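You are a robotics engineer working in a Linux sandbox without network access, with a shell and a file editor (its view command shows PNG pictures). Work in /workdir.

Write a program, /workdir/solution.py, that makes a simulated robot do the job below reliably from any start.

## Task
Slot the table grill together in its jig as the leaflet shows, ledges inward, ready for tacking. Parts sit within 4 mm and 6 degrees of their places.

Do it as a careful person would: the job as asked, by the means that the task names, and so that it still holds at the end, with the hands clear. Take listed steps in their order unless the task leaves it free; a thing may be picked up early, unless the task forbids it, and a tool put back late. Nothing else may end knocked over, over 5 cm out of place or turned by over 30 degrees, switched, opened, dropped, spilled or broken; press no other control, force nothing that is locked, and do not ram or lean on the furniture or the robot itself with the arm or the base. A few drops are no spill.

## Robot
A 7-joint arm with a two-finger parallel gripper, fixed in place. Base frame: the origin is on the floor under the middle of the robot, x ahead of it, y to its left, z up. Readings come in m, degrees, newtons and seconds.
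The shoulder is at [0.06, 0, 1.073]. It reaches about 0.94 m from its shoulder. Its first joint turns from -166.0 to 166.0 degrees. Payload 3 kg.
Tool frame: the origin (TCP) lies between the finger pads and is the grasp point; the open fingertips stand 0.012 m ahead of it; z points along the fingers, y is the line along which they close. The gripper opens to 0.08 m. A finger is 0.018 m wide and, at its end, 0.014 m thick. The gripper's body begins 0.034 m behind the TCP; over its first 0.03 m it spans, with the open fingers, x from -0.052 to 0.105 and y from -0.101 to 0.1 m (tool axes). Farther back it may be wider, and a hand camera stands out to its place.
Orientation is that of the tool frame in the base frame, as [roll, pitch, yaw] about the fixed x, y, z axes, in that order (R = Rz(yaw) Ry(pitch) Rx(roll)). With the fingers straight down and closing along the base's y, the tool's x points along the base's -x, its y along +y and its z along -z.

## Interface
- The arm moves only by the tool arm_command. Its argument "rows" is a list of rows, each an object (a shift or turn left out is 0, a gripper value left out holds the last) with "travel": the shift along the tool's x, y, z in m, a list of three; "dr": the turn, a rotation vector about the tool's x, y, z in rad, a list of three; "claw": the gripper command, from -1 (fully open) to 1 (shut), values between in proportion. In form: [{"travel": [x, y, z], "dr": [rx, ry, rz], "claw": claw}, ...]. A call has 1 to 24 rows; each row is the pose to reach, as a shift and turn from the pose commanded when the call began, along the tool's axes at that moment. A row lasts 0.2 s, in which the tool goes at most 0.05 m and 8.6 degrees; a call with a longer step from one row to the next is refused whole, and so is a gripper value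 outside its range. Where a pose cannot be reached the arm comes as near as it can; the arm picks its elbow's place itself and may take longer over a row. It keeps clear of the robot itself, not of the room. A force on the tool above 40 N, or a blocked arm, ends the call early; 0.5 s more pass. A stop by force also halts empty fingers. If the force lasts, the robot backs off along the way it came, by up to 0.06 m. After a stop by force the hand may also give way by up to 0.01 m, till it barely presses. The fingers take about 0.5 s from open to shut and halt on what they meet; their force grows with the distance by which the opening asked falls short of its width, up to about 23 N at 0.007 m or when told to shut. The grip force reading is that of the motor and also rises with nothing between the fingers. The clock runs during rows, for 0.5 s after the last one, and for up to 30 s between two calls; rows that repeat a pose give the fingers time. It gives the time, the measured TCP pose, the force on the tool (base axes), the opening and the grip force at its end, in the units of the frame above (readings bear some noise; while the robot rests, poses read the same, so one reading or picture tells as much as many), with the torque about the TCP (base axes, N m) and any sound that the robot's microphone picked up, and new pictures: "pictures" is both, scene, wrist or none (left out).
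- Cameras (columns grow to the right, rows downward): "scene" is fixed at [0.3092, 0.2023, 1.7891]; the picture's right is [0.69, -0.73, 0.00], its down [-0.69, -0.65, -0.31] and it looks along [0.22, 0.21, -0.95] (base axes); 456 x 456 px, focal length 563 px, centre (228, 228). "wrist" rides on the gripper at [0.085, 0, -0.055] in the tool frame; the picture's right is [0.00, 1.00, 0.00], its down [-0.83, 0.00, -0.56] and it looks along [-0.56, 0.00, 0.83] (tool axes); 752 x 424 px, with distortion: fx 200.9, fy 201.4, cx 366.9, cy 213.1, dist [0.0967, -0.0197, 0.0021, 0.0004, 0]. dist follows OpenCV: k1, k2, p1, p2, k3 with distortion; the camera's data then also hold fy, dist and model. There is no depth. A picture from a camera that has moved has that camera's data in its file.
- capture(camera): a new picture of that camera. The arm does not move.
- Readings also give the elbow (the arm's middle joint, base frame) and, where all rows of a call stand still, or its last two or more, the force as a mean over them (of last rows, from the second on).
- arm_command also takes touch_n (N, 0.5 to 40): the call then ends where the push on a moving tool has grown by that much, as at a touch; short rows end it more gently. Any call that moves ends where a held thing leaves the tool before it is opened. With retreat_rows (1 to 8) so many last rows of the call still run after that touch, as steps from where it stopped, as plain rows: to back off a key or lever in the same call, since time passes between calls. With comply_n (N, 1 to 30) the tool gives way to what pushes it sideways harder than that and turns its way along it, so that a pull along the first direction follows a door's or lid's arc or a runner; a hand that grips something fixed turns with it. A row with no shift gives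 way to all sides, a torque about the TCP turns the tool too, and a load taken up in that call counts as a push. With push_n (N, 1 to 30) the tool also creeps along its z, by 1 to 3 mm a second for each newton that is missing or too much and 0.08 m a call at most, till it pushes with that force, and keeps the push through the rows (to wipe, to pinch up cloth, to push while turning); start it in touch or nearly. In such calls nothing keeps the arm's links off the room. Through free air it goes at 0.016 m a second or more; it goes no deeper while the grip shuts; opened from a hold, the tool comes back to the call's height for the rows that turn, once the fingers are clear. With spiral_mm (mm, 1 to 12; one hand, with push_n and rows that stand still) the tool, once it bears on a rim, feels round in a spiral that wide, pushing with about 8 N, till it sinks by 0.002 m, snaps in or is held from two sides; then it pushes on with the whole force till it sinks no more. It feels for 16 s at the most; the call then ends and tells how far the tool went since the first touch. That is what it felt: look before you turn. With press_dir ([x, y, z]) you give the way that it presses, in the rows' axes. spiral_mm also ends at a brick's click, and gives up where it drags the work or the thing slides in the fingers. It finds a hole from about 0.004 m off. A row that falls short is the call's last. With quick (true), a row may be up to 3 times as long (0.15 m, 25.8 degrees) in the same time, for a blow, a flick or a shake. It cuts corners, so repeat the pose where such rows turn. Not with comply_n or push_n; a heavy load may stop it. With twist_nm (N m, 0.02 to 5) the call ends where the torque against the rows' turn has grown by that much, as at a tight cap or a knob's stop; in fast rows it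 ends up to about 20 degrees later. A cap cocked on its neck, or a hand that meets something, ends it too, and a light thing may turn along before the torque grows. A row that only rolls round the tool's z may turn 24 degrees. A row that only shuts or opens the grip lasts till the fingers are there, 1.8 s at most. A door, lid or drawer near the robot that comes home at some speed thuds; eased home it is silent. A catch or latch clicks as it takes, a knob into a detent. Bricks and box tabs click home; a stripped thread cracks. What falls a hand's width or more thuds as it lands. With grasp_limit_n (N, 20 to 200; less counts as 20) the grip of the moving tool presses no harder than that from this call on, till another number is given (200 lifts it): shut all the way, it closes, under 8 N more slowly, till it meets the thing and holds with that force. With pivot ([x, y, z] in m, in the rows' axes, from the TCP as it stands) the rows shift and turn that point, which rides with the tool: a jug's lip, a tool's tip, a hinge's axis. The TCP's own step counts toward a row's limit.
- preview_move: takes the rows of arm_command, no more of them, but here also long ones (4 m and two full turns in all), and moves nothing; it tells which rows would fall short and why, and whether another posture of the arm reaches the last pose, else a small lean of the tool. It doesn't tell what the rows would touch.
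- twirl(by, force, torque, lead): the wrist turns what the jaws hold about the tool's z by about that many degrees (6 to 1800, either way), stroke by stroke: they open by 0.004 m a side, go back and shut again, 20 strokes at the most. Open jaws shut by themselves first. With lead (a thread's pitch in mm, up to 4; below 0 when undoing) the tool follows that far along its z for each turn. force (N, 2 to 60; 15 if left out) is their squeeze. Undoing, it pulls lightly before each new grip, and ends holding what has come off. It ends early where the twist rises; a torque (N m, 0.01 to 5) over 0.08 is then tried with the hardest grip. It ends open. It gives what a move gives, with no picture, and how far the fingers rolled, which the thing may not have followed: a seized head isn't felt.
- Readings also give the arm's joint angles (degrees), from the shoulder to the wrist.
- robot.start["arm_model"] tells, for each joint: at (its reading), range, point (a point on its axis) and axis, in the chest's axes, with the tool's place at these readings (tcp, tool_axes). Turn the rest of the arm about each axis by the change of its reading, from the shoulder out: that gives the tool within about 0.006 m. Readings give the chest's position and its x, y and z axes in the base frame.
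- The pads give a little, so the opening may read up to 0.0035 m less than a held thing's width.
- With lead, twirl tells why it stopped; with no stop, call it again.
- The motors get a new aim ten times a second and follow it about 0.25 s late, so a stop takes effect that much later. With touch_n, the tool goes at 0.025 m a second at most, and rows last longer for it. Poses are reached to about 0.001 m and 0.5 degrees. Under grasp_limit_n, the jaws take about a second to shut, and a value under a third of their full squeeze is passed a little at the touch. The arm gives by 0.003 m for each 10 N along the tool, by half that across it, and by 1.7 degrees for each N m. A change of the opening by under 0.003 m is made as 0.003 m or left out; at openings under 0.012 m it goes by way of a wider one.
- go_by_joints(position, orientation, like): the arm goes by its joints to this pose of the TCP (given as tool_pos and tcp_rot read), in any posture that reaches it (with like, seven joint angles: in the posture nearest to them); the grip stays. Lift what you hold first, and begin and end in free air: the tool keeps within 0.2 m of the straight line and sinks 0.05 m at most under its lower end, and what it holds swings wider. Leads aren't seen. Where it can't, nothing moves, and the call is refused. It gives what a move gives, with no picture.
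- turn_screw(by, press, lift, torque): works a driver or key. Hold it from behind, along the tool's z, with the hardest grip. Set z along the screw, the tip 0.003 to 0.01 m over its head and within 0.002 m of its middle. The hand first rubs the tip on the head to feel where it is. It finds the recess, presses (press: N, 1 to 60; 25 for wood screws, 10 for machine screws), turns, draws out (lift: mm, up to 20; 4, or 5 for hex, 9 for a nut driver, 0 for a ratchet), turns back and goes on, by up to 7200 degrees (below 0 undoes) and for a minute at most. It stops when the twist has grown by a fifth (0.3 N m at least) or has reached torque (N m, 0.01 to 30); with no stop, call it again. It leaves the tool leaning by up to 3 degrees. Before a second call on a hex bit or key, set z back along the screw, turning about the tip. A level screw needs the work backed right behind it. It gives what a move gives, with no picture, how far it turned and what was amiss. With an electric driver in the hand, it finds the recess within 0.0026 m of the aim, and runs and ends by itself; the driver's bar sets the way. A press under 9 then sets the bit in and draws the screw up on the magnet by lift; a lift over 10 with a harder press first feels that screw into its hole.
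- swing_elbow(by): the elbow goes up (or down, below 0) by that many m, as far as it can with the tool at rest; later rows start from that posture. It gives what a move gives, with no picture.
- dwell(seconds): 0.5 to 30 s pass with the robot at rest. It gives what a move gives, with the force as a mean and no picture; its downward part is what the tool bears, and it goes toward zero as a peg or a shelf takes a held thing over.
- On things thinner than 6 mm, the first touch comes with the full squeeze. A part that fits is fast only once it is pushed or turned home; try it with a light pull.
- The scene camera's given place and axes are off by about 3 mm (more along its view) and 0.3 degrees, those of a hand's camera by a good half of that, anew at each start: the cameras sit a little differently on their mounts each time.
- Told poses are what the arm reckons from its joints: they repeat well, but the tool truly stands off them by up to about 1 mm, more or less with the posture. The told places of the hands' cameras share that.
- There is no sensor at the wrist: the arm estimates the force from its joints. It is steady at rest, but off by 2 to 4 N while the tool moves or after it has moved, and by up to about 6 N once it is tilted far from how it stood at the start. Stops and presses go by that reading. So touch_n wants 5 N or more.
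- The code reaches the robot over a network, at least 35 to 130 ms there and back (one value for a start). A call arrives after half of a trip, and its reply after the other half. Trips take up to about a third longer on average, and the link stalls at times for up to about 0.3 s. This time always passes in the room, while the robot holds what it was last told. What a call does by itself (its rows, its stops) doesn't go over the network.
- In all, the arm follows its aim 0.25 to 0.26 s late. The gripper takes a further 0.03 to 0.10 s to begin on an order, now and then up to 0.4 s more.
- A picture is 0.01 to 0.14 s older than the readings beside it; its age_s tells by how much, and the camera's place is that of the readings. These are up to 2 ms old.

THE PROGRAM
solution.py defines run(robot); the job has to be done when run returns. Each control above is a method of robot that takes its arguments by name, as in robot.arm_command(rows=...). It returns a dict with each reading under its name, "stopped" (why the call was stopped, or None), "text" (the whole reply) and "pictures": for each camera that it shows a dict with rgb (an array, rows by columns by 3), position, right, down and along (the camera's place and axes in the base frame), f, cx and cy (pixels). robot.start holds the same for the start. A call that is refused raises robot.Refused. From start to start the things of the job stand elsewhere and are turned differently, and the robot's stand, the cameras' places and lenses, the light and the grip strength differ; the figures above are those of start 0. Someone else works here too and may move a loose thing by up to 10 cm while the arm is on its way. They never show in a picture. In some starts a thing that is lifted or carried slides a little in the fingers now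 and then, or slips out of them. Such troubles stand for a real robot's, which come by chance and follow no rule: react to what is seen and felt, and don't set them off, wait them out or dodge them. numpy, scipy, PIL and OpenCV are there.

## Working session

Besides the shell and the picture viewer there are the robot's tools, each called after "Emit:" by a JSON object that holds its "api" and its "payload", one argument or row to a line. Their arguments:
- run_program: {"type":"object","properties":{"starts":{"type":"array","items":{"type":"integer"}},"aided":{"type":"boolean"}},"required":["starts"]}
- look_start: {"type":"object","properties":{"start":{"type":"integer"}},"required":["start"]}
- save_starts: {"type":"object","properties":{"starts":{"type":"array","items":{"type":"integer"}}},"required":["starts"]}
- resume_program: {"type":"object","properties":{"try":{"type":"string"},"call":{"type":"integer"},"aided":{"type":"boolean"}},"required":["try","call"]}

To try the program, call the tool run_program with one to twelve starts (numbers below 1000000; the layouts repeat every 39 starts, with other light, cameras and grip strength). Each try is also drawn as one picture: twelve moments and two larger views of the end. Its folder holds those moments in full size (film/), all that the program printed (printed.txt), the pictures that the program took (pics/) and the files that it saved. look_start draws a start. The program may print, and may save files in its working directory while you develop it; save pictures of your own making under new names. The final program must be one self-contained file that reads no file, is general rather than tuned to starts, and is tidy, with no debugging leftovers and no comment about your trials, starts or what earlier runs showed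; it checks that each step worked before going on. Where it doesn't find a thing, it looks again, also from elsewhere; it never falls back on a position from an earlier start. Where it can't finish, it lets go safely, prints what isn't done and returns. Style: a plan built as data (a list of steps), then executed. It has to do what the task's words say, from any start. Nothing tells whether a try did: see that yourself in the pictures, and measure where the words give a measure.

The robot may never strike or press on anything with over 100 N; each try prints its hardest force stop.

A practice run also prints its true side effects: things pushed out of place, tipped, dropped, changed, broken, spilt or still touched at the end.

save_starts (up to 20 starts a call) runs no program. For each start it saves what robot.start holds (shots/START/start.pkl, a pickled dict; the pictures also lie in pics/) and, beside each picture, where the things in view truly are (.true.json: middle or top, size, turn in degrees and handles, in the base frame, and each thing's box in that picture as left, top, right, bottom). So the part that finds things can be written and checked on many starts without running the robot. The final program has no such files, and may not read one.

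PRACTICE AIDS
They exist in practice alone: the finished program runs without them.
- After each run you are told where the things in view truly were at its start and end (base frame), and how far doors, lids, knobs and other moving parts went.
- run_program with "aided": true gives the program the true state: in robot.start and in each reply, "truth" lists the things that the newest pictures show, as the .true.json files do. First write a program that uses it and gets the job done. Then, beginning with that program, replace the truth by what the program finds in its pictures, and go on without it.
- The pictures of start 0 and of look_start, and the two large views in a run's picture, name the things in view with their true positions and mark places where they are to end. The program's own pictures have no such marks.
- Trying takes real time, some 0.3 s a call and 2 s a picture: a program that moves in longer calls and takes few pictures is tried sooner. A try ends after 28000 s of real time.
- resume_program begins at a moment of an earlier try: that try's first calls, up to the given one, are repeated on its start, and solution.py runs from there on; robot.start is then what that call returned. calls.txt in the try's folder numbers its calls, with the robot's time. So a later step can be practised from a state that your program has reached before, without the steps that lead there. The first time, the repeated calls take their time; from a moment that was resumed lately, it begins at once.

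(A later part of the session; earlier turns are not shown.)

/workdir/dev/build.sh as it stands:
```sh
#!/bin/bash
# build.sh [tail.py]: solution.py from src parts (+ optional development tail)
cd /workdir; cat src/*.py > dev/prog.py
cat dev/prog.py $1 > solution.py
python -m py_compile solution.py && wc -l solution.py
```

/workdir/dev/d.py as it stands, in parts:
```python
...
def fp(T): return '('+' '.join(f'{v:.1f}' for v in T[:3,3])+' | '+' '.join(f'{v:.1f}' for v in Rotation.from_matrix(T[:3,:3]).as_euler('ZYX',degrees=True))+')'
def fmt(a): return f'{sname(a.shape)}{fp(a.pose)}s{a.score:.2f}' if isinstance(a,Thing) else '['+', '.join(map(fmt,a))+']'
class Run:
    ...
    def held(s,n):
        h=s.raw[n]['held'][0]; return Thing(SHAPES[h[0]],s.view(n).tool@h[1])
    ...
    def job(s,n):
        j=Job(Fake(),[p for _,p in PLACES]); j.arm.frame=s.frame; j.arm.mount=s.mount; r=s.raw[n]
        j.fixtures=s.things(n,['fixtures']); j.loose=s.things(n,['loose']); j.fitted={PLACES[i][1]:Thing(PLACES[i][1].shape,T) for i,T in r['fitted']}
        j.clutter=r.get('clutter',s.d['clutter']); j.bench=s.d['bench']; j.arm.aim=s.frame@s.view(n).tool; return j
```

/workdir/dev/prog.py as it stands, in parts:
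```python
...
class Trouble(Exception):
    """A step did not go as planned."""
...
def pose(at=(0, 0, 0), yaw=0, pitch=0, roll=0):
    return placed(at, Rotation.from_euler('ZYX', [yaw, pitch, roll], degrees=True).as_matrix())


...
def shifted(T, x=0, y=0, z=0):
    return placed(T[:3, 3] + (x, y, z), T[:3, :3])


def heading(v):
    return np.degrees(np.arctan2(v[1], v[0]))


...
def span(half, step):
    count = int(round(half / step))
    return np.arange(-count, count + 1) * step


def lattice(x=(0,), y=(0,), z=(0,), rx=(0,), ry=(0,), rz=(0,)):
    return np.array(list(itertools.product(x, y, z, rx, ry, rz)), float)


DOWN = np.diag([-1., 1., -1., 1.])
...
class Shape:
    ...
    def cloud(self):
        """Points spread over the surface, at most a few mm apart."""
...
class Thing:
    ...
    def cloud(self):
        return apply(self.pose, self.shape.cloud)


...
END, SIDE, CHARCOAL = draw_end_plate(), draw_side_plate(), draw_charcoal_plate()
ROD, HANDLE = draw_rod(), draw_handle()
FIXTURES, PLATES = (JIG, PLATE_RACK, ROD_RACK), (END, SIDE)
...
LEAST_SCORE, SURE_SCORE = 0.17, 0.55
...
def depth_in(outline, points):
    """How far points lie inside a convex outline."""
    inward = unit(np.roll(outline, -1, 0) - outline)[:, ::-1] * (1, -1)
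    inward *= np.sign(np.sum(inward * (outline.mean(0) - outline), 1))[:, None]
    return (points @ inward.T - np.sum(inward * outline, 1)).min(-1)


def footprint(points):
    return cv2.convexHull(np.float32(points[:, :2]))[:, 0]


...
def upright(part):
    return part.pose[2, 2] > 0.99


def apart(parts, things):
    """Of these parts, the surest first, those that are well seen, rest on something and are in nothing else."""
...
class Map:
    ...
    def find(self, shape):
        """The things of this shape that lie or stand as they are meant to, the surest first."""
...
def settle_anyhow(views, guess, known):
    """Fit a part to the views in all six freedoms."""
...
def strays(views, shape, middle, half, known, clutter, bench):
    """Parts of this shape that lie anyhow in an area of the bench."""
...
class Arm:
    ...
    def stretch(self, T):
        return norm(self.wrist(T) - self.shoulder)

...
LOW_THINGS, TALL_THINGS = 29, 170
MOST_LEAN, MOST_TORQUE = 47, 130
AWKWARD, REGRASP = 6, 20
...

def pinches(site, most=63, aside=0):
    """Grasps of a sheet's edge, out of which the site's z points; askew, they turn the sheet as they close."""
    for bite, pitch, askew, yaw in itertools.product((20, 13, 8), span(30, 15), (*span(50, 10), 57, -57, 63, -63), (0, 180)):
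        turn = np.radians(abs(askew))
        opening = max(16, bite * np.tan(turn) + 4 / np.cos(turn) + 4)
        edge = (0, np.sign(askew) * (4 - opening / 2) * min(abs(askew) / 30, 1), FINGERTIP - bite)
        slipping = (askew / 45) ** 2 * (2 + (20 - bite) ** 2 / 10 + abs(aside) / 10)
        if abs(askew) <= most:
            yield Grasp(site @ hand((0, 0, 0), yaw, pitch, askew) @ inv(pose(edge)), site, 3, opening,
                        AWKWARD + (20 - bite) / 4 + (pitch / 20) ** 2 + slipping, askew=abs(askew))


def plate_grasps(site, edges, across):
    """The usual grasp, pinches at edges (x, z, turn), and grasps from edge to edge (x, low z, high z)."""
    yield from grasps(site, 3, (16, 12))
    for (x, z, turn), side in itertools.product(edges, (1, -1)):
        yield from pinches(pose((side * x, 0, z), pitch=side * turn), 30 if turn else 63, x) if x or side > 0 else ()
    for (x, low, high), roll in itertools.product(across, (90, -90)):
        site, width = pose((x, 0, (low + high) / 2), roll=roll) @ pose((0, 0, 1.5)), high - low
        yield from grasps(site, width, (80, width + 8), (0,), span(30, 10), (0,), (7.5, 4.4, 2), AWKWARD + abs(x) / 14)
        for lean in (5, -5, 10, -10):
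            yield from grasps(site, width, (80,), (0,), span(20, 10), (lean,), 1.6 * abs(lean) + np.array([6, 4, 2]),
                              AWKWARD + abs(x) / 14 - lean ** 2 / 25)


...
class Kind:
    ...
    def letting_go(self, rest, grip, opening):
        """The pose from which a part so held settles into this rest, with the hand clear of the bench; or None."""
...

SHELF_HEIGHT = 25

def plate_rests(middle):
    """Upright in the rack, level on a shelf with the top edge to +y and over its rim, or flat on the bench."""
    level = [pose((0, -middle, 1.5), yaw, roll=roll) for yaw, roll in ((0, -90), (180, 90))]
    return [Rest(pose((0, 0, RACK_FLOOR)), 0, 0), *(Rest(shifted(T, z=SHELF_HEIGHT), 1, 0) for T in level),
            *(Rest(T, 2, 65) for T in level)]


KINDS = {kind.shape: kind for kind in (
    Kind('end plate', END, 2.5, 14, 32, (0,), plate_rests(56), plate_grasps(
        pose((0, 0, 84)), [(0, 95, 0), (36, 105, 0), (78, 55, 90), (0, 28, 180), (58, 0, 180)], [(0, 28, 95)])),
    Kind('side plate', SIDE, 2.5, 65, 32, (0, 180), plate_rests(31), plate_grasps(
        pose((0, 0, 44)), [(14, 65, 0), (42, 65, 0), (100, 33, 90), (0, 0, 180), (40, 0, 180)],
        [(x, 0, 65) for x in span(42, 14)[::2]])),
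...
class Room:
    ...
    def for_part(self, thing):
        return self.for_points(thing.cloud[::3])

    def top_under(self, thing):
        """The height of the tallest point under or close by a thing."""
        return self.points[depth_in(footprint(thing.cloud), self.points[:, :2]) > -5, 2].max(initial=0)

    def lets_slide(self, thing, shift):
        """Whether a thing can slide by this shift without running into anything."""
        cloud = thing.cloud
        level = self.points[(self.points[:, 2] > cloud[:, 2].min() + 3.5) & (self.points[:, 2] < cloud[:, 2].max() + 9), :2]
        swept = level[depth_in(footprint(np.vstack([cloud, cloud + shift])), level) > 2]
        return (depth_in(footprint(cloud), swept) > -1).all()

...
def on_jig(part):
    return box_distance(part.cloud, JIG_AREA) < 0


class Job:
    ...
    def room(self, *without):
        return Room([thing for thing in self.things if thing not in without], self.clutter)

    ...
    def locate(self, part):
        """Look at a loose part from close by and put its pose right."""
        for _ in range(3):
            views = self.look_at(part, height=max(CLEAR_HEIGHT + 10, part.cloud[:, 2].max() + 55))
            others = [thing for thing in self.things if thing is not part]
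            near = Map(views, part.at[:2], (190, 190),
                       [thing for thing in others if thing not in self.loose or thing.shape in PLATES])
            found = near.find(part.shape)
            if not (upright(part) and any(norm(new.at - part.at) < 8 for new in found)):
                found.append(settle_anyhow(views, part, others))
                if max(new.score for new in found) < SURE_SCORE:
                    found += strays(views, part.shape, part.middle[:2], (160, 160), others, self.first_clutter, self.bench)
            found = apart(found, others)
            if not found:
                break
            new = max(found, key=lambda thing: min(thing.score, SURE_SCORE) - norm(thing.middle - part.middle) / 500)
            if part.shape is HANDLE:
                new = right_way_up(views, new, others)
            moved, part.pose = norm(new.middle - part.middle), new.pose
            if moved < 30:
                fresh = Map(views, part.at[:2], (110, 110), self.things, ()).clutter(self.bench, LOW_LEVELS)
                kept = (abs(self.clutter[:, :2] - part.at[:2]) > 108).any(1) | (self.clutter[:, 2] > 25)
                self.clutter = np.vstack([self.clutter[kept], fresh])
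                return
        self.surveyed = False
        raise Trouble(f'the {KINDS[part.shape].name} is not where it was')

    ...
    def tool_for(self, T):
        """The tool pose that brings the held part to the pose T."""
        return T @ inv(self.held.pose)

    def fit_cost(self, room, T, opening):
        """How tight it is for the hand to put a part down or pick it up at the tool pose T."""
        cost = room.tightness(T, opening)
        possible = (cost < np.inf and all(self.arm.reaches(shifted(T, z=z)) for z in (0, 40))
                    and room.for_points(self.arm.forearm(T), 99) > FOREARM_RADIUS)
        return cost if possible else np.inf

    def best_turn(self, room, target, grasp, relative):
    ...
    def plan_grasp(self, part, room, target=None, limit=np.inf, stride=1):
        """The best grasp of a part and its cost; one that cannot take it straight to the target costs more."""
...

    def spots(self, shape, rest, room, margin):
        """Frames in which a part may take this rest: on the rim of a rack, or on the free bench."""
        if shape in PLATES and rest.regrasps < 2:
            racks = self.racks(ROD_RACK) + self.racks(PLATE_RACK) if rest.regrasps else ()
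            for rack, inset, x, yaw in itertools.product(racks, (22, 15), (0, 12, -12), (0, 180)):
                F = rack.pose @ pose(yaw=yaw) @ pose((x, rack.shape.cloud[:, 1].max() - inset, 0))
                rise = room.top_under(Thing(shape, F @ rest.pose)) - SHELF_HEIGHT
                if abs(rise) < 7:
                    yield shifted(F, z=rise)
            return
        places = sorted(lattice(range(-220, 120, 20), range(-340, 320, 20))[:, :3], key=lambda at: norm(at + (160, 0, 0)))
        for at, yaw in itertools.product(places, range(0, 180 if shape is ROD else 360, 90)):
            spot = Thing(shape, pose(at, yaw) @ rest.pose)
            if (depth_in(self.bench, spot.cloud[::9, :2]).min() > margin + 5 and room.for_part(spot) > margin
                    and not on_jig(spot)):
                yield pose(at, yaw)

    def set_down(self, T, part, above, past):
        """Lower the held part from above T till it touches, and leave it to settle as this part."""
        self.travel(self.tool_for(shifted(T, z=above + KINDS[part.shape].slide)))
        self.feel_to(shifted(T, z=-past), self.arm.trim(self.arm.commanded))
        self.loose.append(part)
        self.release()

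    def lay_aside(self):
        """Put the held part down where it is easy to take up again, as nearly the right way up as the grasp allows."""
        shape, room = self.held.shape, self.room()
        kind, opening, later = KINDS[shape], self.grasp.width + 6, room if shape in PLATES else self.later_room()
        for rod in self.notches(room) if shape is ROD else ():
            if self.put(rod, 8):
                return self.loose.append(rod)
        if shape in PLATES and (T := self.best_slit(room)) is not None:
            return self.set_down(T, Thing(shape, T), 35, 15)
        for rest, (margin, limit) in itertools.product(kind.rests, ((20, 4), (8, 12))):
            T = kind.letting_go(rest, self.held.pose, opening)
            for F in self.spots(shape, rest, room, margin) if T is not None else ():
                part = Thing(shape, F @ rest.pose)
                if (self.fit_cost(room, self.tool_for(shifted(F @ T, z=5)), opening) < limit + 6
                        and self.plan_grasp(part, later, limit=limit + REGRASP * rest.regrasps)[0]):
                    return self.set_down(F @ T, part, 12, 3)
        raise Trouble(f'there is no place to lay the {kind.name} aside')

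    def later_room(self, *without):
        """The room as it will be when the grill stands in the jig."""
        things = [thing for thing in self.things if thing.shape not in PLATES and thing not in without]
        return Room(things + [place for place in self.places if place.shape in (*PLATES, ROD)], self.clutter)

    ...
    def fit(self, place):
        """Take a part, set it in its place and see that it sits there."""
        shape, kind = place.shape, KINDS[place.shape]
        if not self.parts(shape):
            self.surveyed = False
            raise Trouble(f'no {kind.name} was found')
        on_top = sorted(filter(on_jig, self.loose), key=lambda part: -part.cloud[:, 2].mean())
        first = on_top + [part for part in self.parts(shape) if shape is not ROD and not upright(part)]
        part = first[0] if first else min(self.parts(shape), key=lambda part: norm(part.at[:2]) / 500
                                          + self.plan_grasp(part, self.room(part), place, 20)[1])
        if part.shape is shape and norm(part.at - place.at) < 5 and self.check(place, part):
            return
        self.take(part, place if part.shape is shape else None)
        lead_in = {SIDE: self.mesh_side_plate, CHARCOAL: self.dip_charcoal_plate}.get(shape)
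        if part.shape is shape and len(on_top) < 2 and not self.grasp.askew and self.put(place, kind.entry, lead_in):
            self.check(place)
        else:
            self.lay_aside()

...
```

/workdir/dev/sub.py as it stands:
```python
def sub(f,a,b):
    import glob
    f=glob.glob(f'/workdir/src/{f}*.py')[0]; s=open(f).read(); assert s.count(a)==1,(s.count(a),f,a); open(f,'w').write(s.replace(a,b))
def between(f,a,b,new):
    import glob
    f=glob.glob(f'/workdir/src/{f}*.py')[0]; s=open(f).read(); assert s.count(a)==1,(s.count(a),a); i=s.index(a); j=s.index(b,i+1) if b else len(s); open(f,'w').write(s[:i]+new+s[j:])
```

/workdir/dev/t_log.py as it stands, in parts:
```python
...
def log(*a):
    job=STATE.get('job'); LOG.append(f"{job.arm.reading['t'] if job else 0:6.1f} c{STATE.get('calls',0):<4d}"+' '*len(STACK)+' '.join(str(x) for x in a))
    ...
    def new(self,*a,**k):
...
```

```bash
cd /workdir; cat > dev/S.sh <<'E'
#!/bin/bash
# S.sh run pattern lines: short log
awk "/$2/&&!f{f=1} f" /workdir/runs/$1/log.txt | grep -v '  \. \|feel_to\|line_up\| -> True  $\|> None  cpu\| release$\| hover \| check \| locate [A-Z]\| take \| lower \| look [0-9]\|^          \| elbow \|take_stock\|check_grill\| survey$\|plan_push \|^ *[0-9.]* c[0-9]* *\(fit\|take\|put\|clear_jig\) !!\|OK $\| fit [A-Z]\|: touch\| lay_aside$\|_plate ' | sed 's/<bound.*//; s/stopped in row/r/; s/, [A-Z]*([^)]*)s[0-9.]*\]$/]/; s/^ *//; s/  */ /g; s/\.[0-9]\([ )]\)/\1/g; s/Trouble //; s/-0 /0 /g; s/ c[0-9]* / /' | cut -c1-150 | head -${3:-40}
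E
for s in 15 19 21; do echo == $s; dev/S.sh 022_start$s DROP 24; done
```

```text
== 15
198 DROP ['END', 0] (0 -70 59 | 0 0 0)
250 strays END [ 0 -80.2] [END(-1 -52 23 | 179 0 -90)s0.76, END(-1 -52 23 | 179 0 -90)s0.76]
287 pick END(-1 -52 23 | 179 0 -90)s0.76 G(0 -6 81 | 0 0 63) o38 w3 a63 c21.3
310 pick !! the fingers missed the end plate
317 strays END [ -1 -109.3] [END(0 -27 24 | 179 0 -90)s0.76, END(0 -27 23 | 0 0 90)s0.70]
317 pick END(0 -27 24 | 179 0 -90)s0.76 G(0 -6 81 | 0 0 63) o38 w3 a63 c21.3
350 STOP r 11: the held thing left the tool tool(-1 -92 54 | 179 0 -27) F [0.2, -2.4, -0.6] gap 0 []
352 pick !! the fingers missed the end plate
360 locate !! the end plate is not where it was
409 strays END [ 0 -27. ] [END(0 6 10 | 179 0 -79)s0.73, END(0 6 10 | 179 0 -79)s0.73]
445 push END(0 6 10 | 179 0 -79)s0.73 (-6 -58 36 | 89 0 180) [ 0 -30. 0. ] True
490 locate !! the end plate is not where it was
536 strays END [ 17 299.9] [END(114 277 162 | 94 -2 116)s0.29, END(199 283 120 | -88 0 63)s0.28]
536 strays END (-10, -90) [END(-4 -13 24 | -177 0 -90)s0.67, END(-4 -13 24 | -177 0 -90)s0.67]
572 pick END(-4 -13 24 | -177 0 -90)s0.67 G(-36 -6 91 | 0 0 63) o38 w3 a63 c28.3
588 STOP r 11: the held thing left the tool tool(34 -86 55 | -177 0 -27) F [0.1, -2.5, -0.3] gap 0 []
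590 pick !! the fingers missed the end plate
597 strays END [ -2. -69.9] [END(-5 18 10 | -176 0 -81)s0.72, END(-5 18 10 | 3 0 81)s0.67]
615 pick END(-5 18 11 | -176 0 -81)s0.67 G(36 -6 91 | 0 0 63) o38 w3 a63 c28.3
634 pick !! the fingers missed the end plate
641 locate !! the end plate is not where it was
690 strays END [-5 18.6] [END(-10 45 11 | -169 -1 -83)s0.76, END(-10 45 11 | -169 -1 -83)s0.76]
726 pick END(-10 46 11 | -169 -1 -83)s0.76 G(0 -4 61 | 0 0 85) o80 w67 a0 c6.6
737 put END(0 -80 8 | 0 0 0)s0.00 14 None
== 19
181 DROP ['END', 0] (-9 29 53 | 0 0 0)
233 strays END [-6 4.2] [END(-49 73 18 | -177 0 -94)s0.82, END(-49 73 18 | -177 0 -94)s0.82]
233 strays HANDLE [-180. -20.] [HANDLE(-193 -38 0 | 26 0 0)s0.58, HANDLE(-192 -38 0 | 26 -2 0)s0.50]
270 pick END(-49 72 18 | -177 0 -94)s0.82 G(0 -11 61 | 0 0 90) o75 w67 a0 c10.8
286 put END(0 -80 8 | 0 0 0)s0.00 14 None
286 put -> False 
286 set_down (-125 -221 27 | 0 0 -89) END(-125 -221 27 | 0 0 -89)s0.00 12 3
313 push END(-124 -221 26 | 0 0 -90)s0.00 (-178 -118 40 | -45 0 180) [-21 21 0. ] True
345 locate !! the end plate is not where it was
389 strays END [-145 -199.7] [END(-152 -181 35 | -15 -4 -104)s0.73, END(-152 -181 35 | 164 4 105)s0.72]
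389 strays ROD [-124 -153.9] [ROD(-101 -162 30 | 163 4 0)s0.26, ROD(-102 -157 34 | -12 -8 0)s0.25]
389 strays ROD (-10, -90) [ROD(228 -305 131 | -93 -1 0)s0.83, ROD(206 -306 138 | 108 -6 0)s0.76]
429 pick END(-152 -181 35 | -15 -4 -105)s0.73 G(0 -9 61 | 0 0 90) o80 w67 a0 c6.5
442 put END(0 -80 8 | 0 0 0)s0.00 14 None
442 put -> False 
442 set_down (-125 -221 26 | 0 0 -89) END(-125 -221 26 | 0 0 -89)s0.00 12 3
449 STOP r 11: the held thing left the tool tool(-129 -142 79 | 0 0 0) F [-2.1, -1.3, -0.8] gap 0 []
449 set_down !! Slipped the part slipped out of the fingers
449 lay_aside !! Slipped the part slipped out of the fingers
503 strays END [-130. -204.3] [END(-148 -184 36 | -13 -3 -105)s0.79, END(-148 -184 36 | -13 -3 -105)s0.78]
503 strays ROD (-10, -90) [ROD(190 -321 144 | 113 -7 0)s0.65, ROD(-257 -182 9 | -90 3 0)s0.13]
543 pick END(-148 -184 36 | -13 -3 -105)s0.79 G(0 -9 61 | 0 0 90) o80 w67 a0 c6.5
556 put END(0 -80 8 | 0 0 0)s0.00 14 None
556 put -> False 
== 21
272 DROP ['END', 1] (-1 87 59 | 180 0 0)
325 strays END [0 79.5] [END(-5 114 36 | -179 0 -104)s0.73, END(-5 114 36 | -179 0 -104)s0.73]
361 pick END(-5 114 36 | -179 0 -104)s0.73 G(0 -5 60 | 0 0 100) o80 w67 a0 c10.5
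377 put END(0 80 8 | 180 0 0)s0.00 14 None
377 put -> False 
377 set_down (-125 -220 27 | 0 0 -89) END(-125 -220 27 | 0 0 -89)s0.00 12 3
400 pick END(-124 -223 29 | 0 0 -95)s0.00 G(0 -11 61 | 0 0 90) o80 w67 a0 c9.9
417 put END(0 80 8 | 180 0 0)s0.00 14 None
417 put -> False 
417 set_down (-125 -220 27 | 0 0 -89) END(-125 -220 27 | 0 0 -89)s0.00 12 3
432 pick END(-124 -220 29 | 0 0 -95)s0.00 G(0 -11 61 | 0 0 90) o80 w67 a0 c9.9
450 put END(0 80 8 | 180 0 0)s0.00 14 None
450 put -> False 
450 set_down (-125 -220 27 | 0 0 -89) END(-125 -220 27 | 0 0 -89)s0.00 12 3
466 pick END(-126 -221 29 | 0 0 -95)s0.00 G(0 -11 61 | 0 0 90) o80 w67 a0 c9.9
483 put END(0 80 8 | 180 0 0)s0.00 14 None
483 put -> False 
483 set_down (-125 -220 27 | 0 0 -89) END(-125 -220 27 | 0 0 -89)s0.00 12 3
499 pick END(-126 -221 29 | 0 0 -95)s0.00 G(0 -8 62 | 0 0 85) o80 w67 a0 c9.6
514 put END(0 80 8 | 180 0 0)s0.00 14 None
514 put -> False 
514 set_down (-125 -220 27 | 0 0 -89) END(-125 -220 27 | 0 0 -89)s0.00 12 3
530 pick END(-125 -221 29 | 0 0 -95)s0.00 G(0 -11 61 | 0 0 90) o80 w67 a0 c9.9
546 put END(0 80 8 | 180 0 0)s0.00 14 None
```

```bash
cd /workdir/dev; python - <<'E'
from sub import *
sub('50',"MOST_LEAN, MOST_TORQUE = 47, 130","MOST_LEAN, MOST_TORQUE = 56, 130")
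sub('50',"def pinches(site, most=63, aside=0):","def pinches(site, most=50, aside=0):")
sub('50',"itertools.product((20, 13, 8), span(30, 15), (*span(50, 10), 57, -57, 63, -63), (0, 180)):","itertools.product((20, 13, 8), span(30, 15), (*span(50, 10), 35, -35, 45, -45), (0, 180)):")
sub('50',"slipping = (askew / 45) ** 2 * (2 + (20 - bite) ** 2 / 10 + abs(aside) / 10)","slipping = (askew / 40) ** 4 * (2 + (20 - bite) ** 2 / 15 + abs(aside) / 20)")
sub('50',"30 if turn else 63, x)","30 if turn else 50, x)")
sub('50',"SHELF_HEIGHT = 25","SHELF_HEIGHT = 70")
sub('50',"level on a shelf with the top edge to +y and over its rim, or flat on the bench","level on the top edges of two others, or flat on the bench")
between('50',"    def top_under(","    def lets_slide","")
between('60',"    def spots(self","    def set_down(self",'''    def shelves(self, shape, rest, room):
        """Frames in which a plate lies safely on the top edges of two others."""
        stands = [thing for thing in self.things if thing.shape in PLATES and upright(thing)]
        for a, b in itertools.combinations(stands, 2):
            tops = np.vstack([a.cloud, b.cloud])
            tops = tops[tops[:, 2] > tops[:, 2].max() - 2.5]
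            middle = pose(np.r_[(a.at + b.at)[:2] / 2, tops[:, 2].max() - SHELF_HEIGHT], heading(a.pose[:3, 0]))
            for yaw, x, y in itertools.product(range(0, 360, 90), (0, 12, -12), span(56, 4)) if a.shape is b.shape else ():
                F = middle @ pose(yaw=yaw) @ pose((x, y, 0))
                plate = Thing(shape, F @ rest.pose)
                under = tops[cKDTree(plate.cloud[:, :2]).query(tops[:, :2])[0] < 1.8]
                if (len(under) > 9 and depth_in(footprint(under), plate.middle[:2]) > 10
                        and room.for_part(Thing(shape, shifted(plate.pose, z=9))) > 6):
                    yield F

    def spots(self, shape, rest, room):
        """Frames in which a part may take this rest on the free bench, the roomy and handy ones first."""
        places = sorted(lattice(range(-220, 120, 20), range(-340, 320, 20))[:, :3], key=lambda at: norm(at + (160, 0, 0)))
        for margin in (20, 8):
            spots = (Thing(shape, pose(at, yaw) @ rest.pose) for at in places
                     for yaw in range(0, 180 if shape is ROD else 360, 90))
            free = (spot.pose @ inv(rest.pose) for spot in spots
                    if depth_in(self.bench, spot.cloud[::9, :2]).min() > margin + 5 and room.for_part(spot) > margin
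                    and not on_jig(spot))
            yield from itertools.islice(free, 60)

''')
between('60',"        kind, opening, later = KINDS[shape], self.grasp.width + 6","        for rod in self.notches","""        kind, opening = KINDS[shape], self.grasp.width + 6
""")
between('60',"        for rest, (margin, limit) in","        raise Trouble(f'there is no place to lay","""        later = self.room(*filter(upright, self.parts(shape))) if shape in PLATES else self.later_room()
        for rest in kind.rests:
            T, best = kind.letting_go(rest, self.held.pose, opening), None
            least, spots = 24 + REGRASP * rest.regrasps, self.spots
            if shape in PLATES:
                least, spots = least - REGRASP, self.shelves if rest.regrasps == 1 else self.spots
            for F in spots(shape, rest, room) if T is not None and (rest.regrasps or shape not in PLATES) else ():
                cost = self.fit_cost(room, self.tool_for(shifted(F @ T, z=5)), opening) / 2
                cost += self.plan_grasp(Thing(shape, F @ rest.pose), later, limit=least - cost)[1] if cost < least else 0
                if cost < least - 0.5:
                    best, least = F, cost
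            if best is not None:
                return self.set_down(best @ T, Thing(shape, best @ rest.pose), 12, 3)
""")
sub('60',"if shape is not ROD and not upright(part)]","if shape is not ROD and not upright(part) and part.cloud[:, 2].min() < 50]")
between('60',"            found = near.find(part.shape)\n","            if not found:","""            found = apart(near.find(part.shape), others)
            if not (upright(part) and any(norm(new.at - part.at) < 8 for new in found)):
                found = apart([*found, settle_anyhow(views, part, others)], others)
            if not any(new.score > SURE_SCORE or upright(new) and norm(new.at - part.at) < 8 for new in found):
                found += strays(views, part.shape, part.middle[:2], (160, 160), others, self.first_clutter, self.bench)
                found = apart(found, others)
""")
sub('60',"""        return cost if possible else np.inf
""","""        beyond = max(0, -depth_in(self.bench, (T[:3, 3] - 150 * T[:3, 2])[:2]))
        return cost + beyond / 15 if possible else np.inf
""")
E
./build.sh; cat > a_.py <<'E'
from d import *
def trial(run,shape,width):
    r=Run(run); n=[i for i,x in enumerate(r.raw) if 'locate' in x['stack']][-1]; j=r.job(n)
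    parts=[t for t in j.parts(shape) if not upright(t)] or j.parts(shape); part=parts[0]
    g,c=j.plan_grasp(part,j.room(part)); print(run,fmt(part),'w',g.width,round(c))
    j.loose.remove(part); j.grasp=g; j.held=Thing(shape,g.grip)
    def sd(T,p,*a):
        g,c=j.plan_grasp(p,j.room(*filter(upright,j.parts(shape)))); T=p.pose@g.pose
        print('  ->',fmt(p),'then',fp(T@DOWN),'askew',g.askew,'open',round(g.opening),'cost',round(c,1),'stretch',round(j.arm.stretch(T)))
    j.set_down=sd; t0=time.time(); j.lay_aside(); print('  cpu',round(time.time()-t0))
for run in ('022_start15','022_start19','022_start21'): trial(run,END,67)
for run in ('020_start2','020_start38'): trial(run,SIDE,65)
E
python a_.py
```

```text
2204 solution.py
022_start15 END(-10.5 45.9 11.7 | -169.5 -1.1 -83.7)s0.00 w 67 27
  -> END(-20.1 331.0 72.9 | -180.0 0.0 -90.0)s0.00 then (-59.0 237.3 74.8 | -165.0 0.0 -50.0) askew 40 open 26 cost 15.3 stretch 609
  cpu 11
022_start19 END(-139.8 -191.4 38.1 | -4.2 -1.3 -105.7)s0.00 w 67 27
  -> END(-20.0 327.5 74.0 | -179.9 0.0 -90.0)s0.00 then (-58.9 233.8 75.9 | 15.1 0.0 50.0) askew 40 open 26 cost 15.1 stretch 480
  cpu 11
022_start21 END(-125.4 -220.9 27.3 | 0.1 -0.0 -89.9)s0.00 w 67 30
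  -> END(-20.3 320.0 73.5 | 180.0 0.0 -90.0)s0.00 then (-20.4 238.1 75.7 | 180.0 -0.0 -45.0) askew 45 open 30 cost 12.0 stretch 421
  cpu 12
020_start2 SIDE(-24.3 252.7 30.1 | -149.5 0.0 -90.0)s0.00 w 65 27
  -> SIDE(35.0 -0.0 114.5 | 90.0 0.0 -90.0)s0.00 then (-18.3 14.0 116.4 | 90.0 0.0 -50.0) askew 40 open 26 cost 13.0 stretch 327
  cpu 68
020_start38 SIDE(-25.8 265.1 30.4 | -160.0 0.0 -90.0)s0.00 w 65 27
  -> SIDE(35.0 -0.0 114.5 | 90.0 0.0 -90.0)s0.00 then (-18.3 14.0 116.4 | 90.0 0.0 -50.0) askew 40 open 26 cost 13.0 stretch 474
  cpu 61
```

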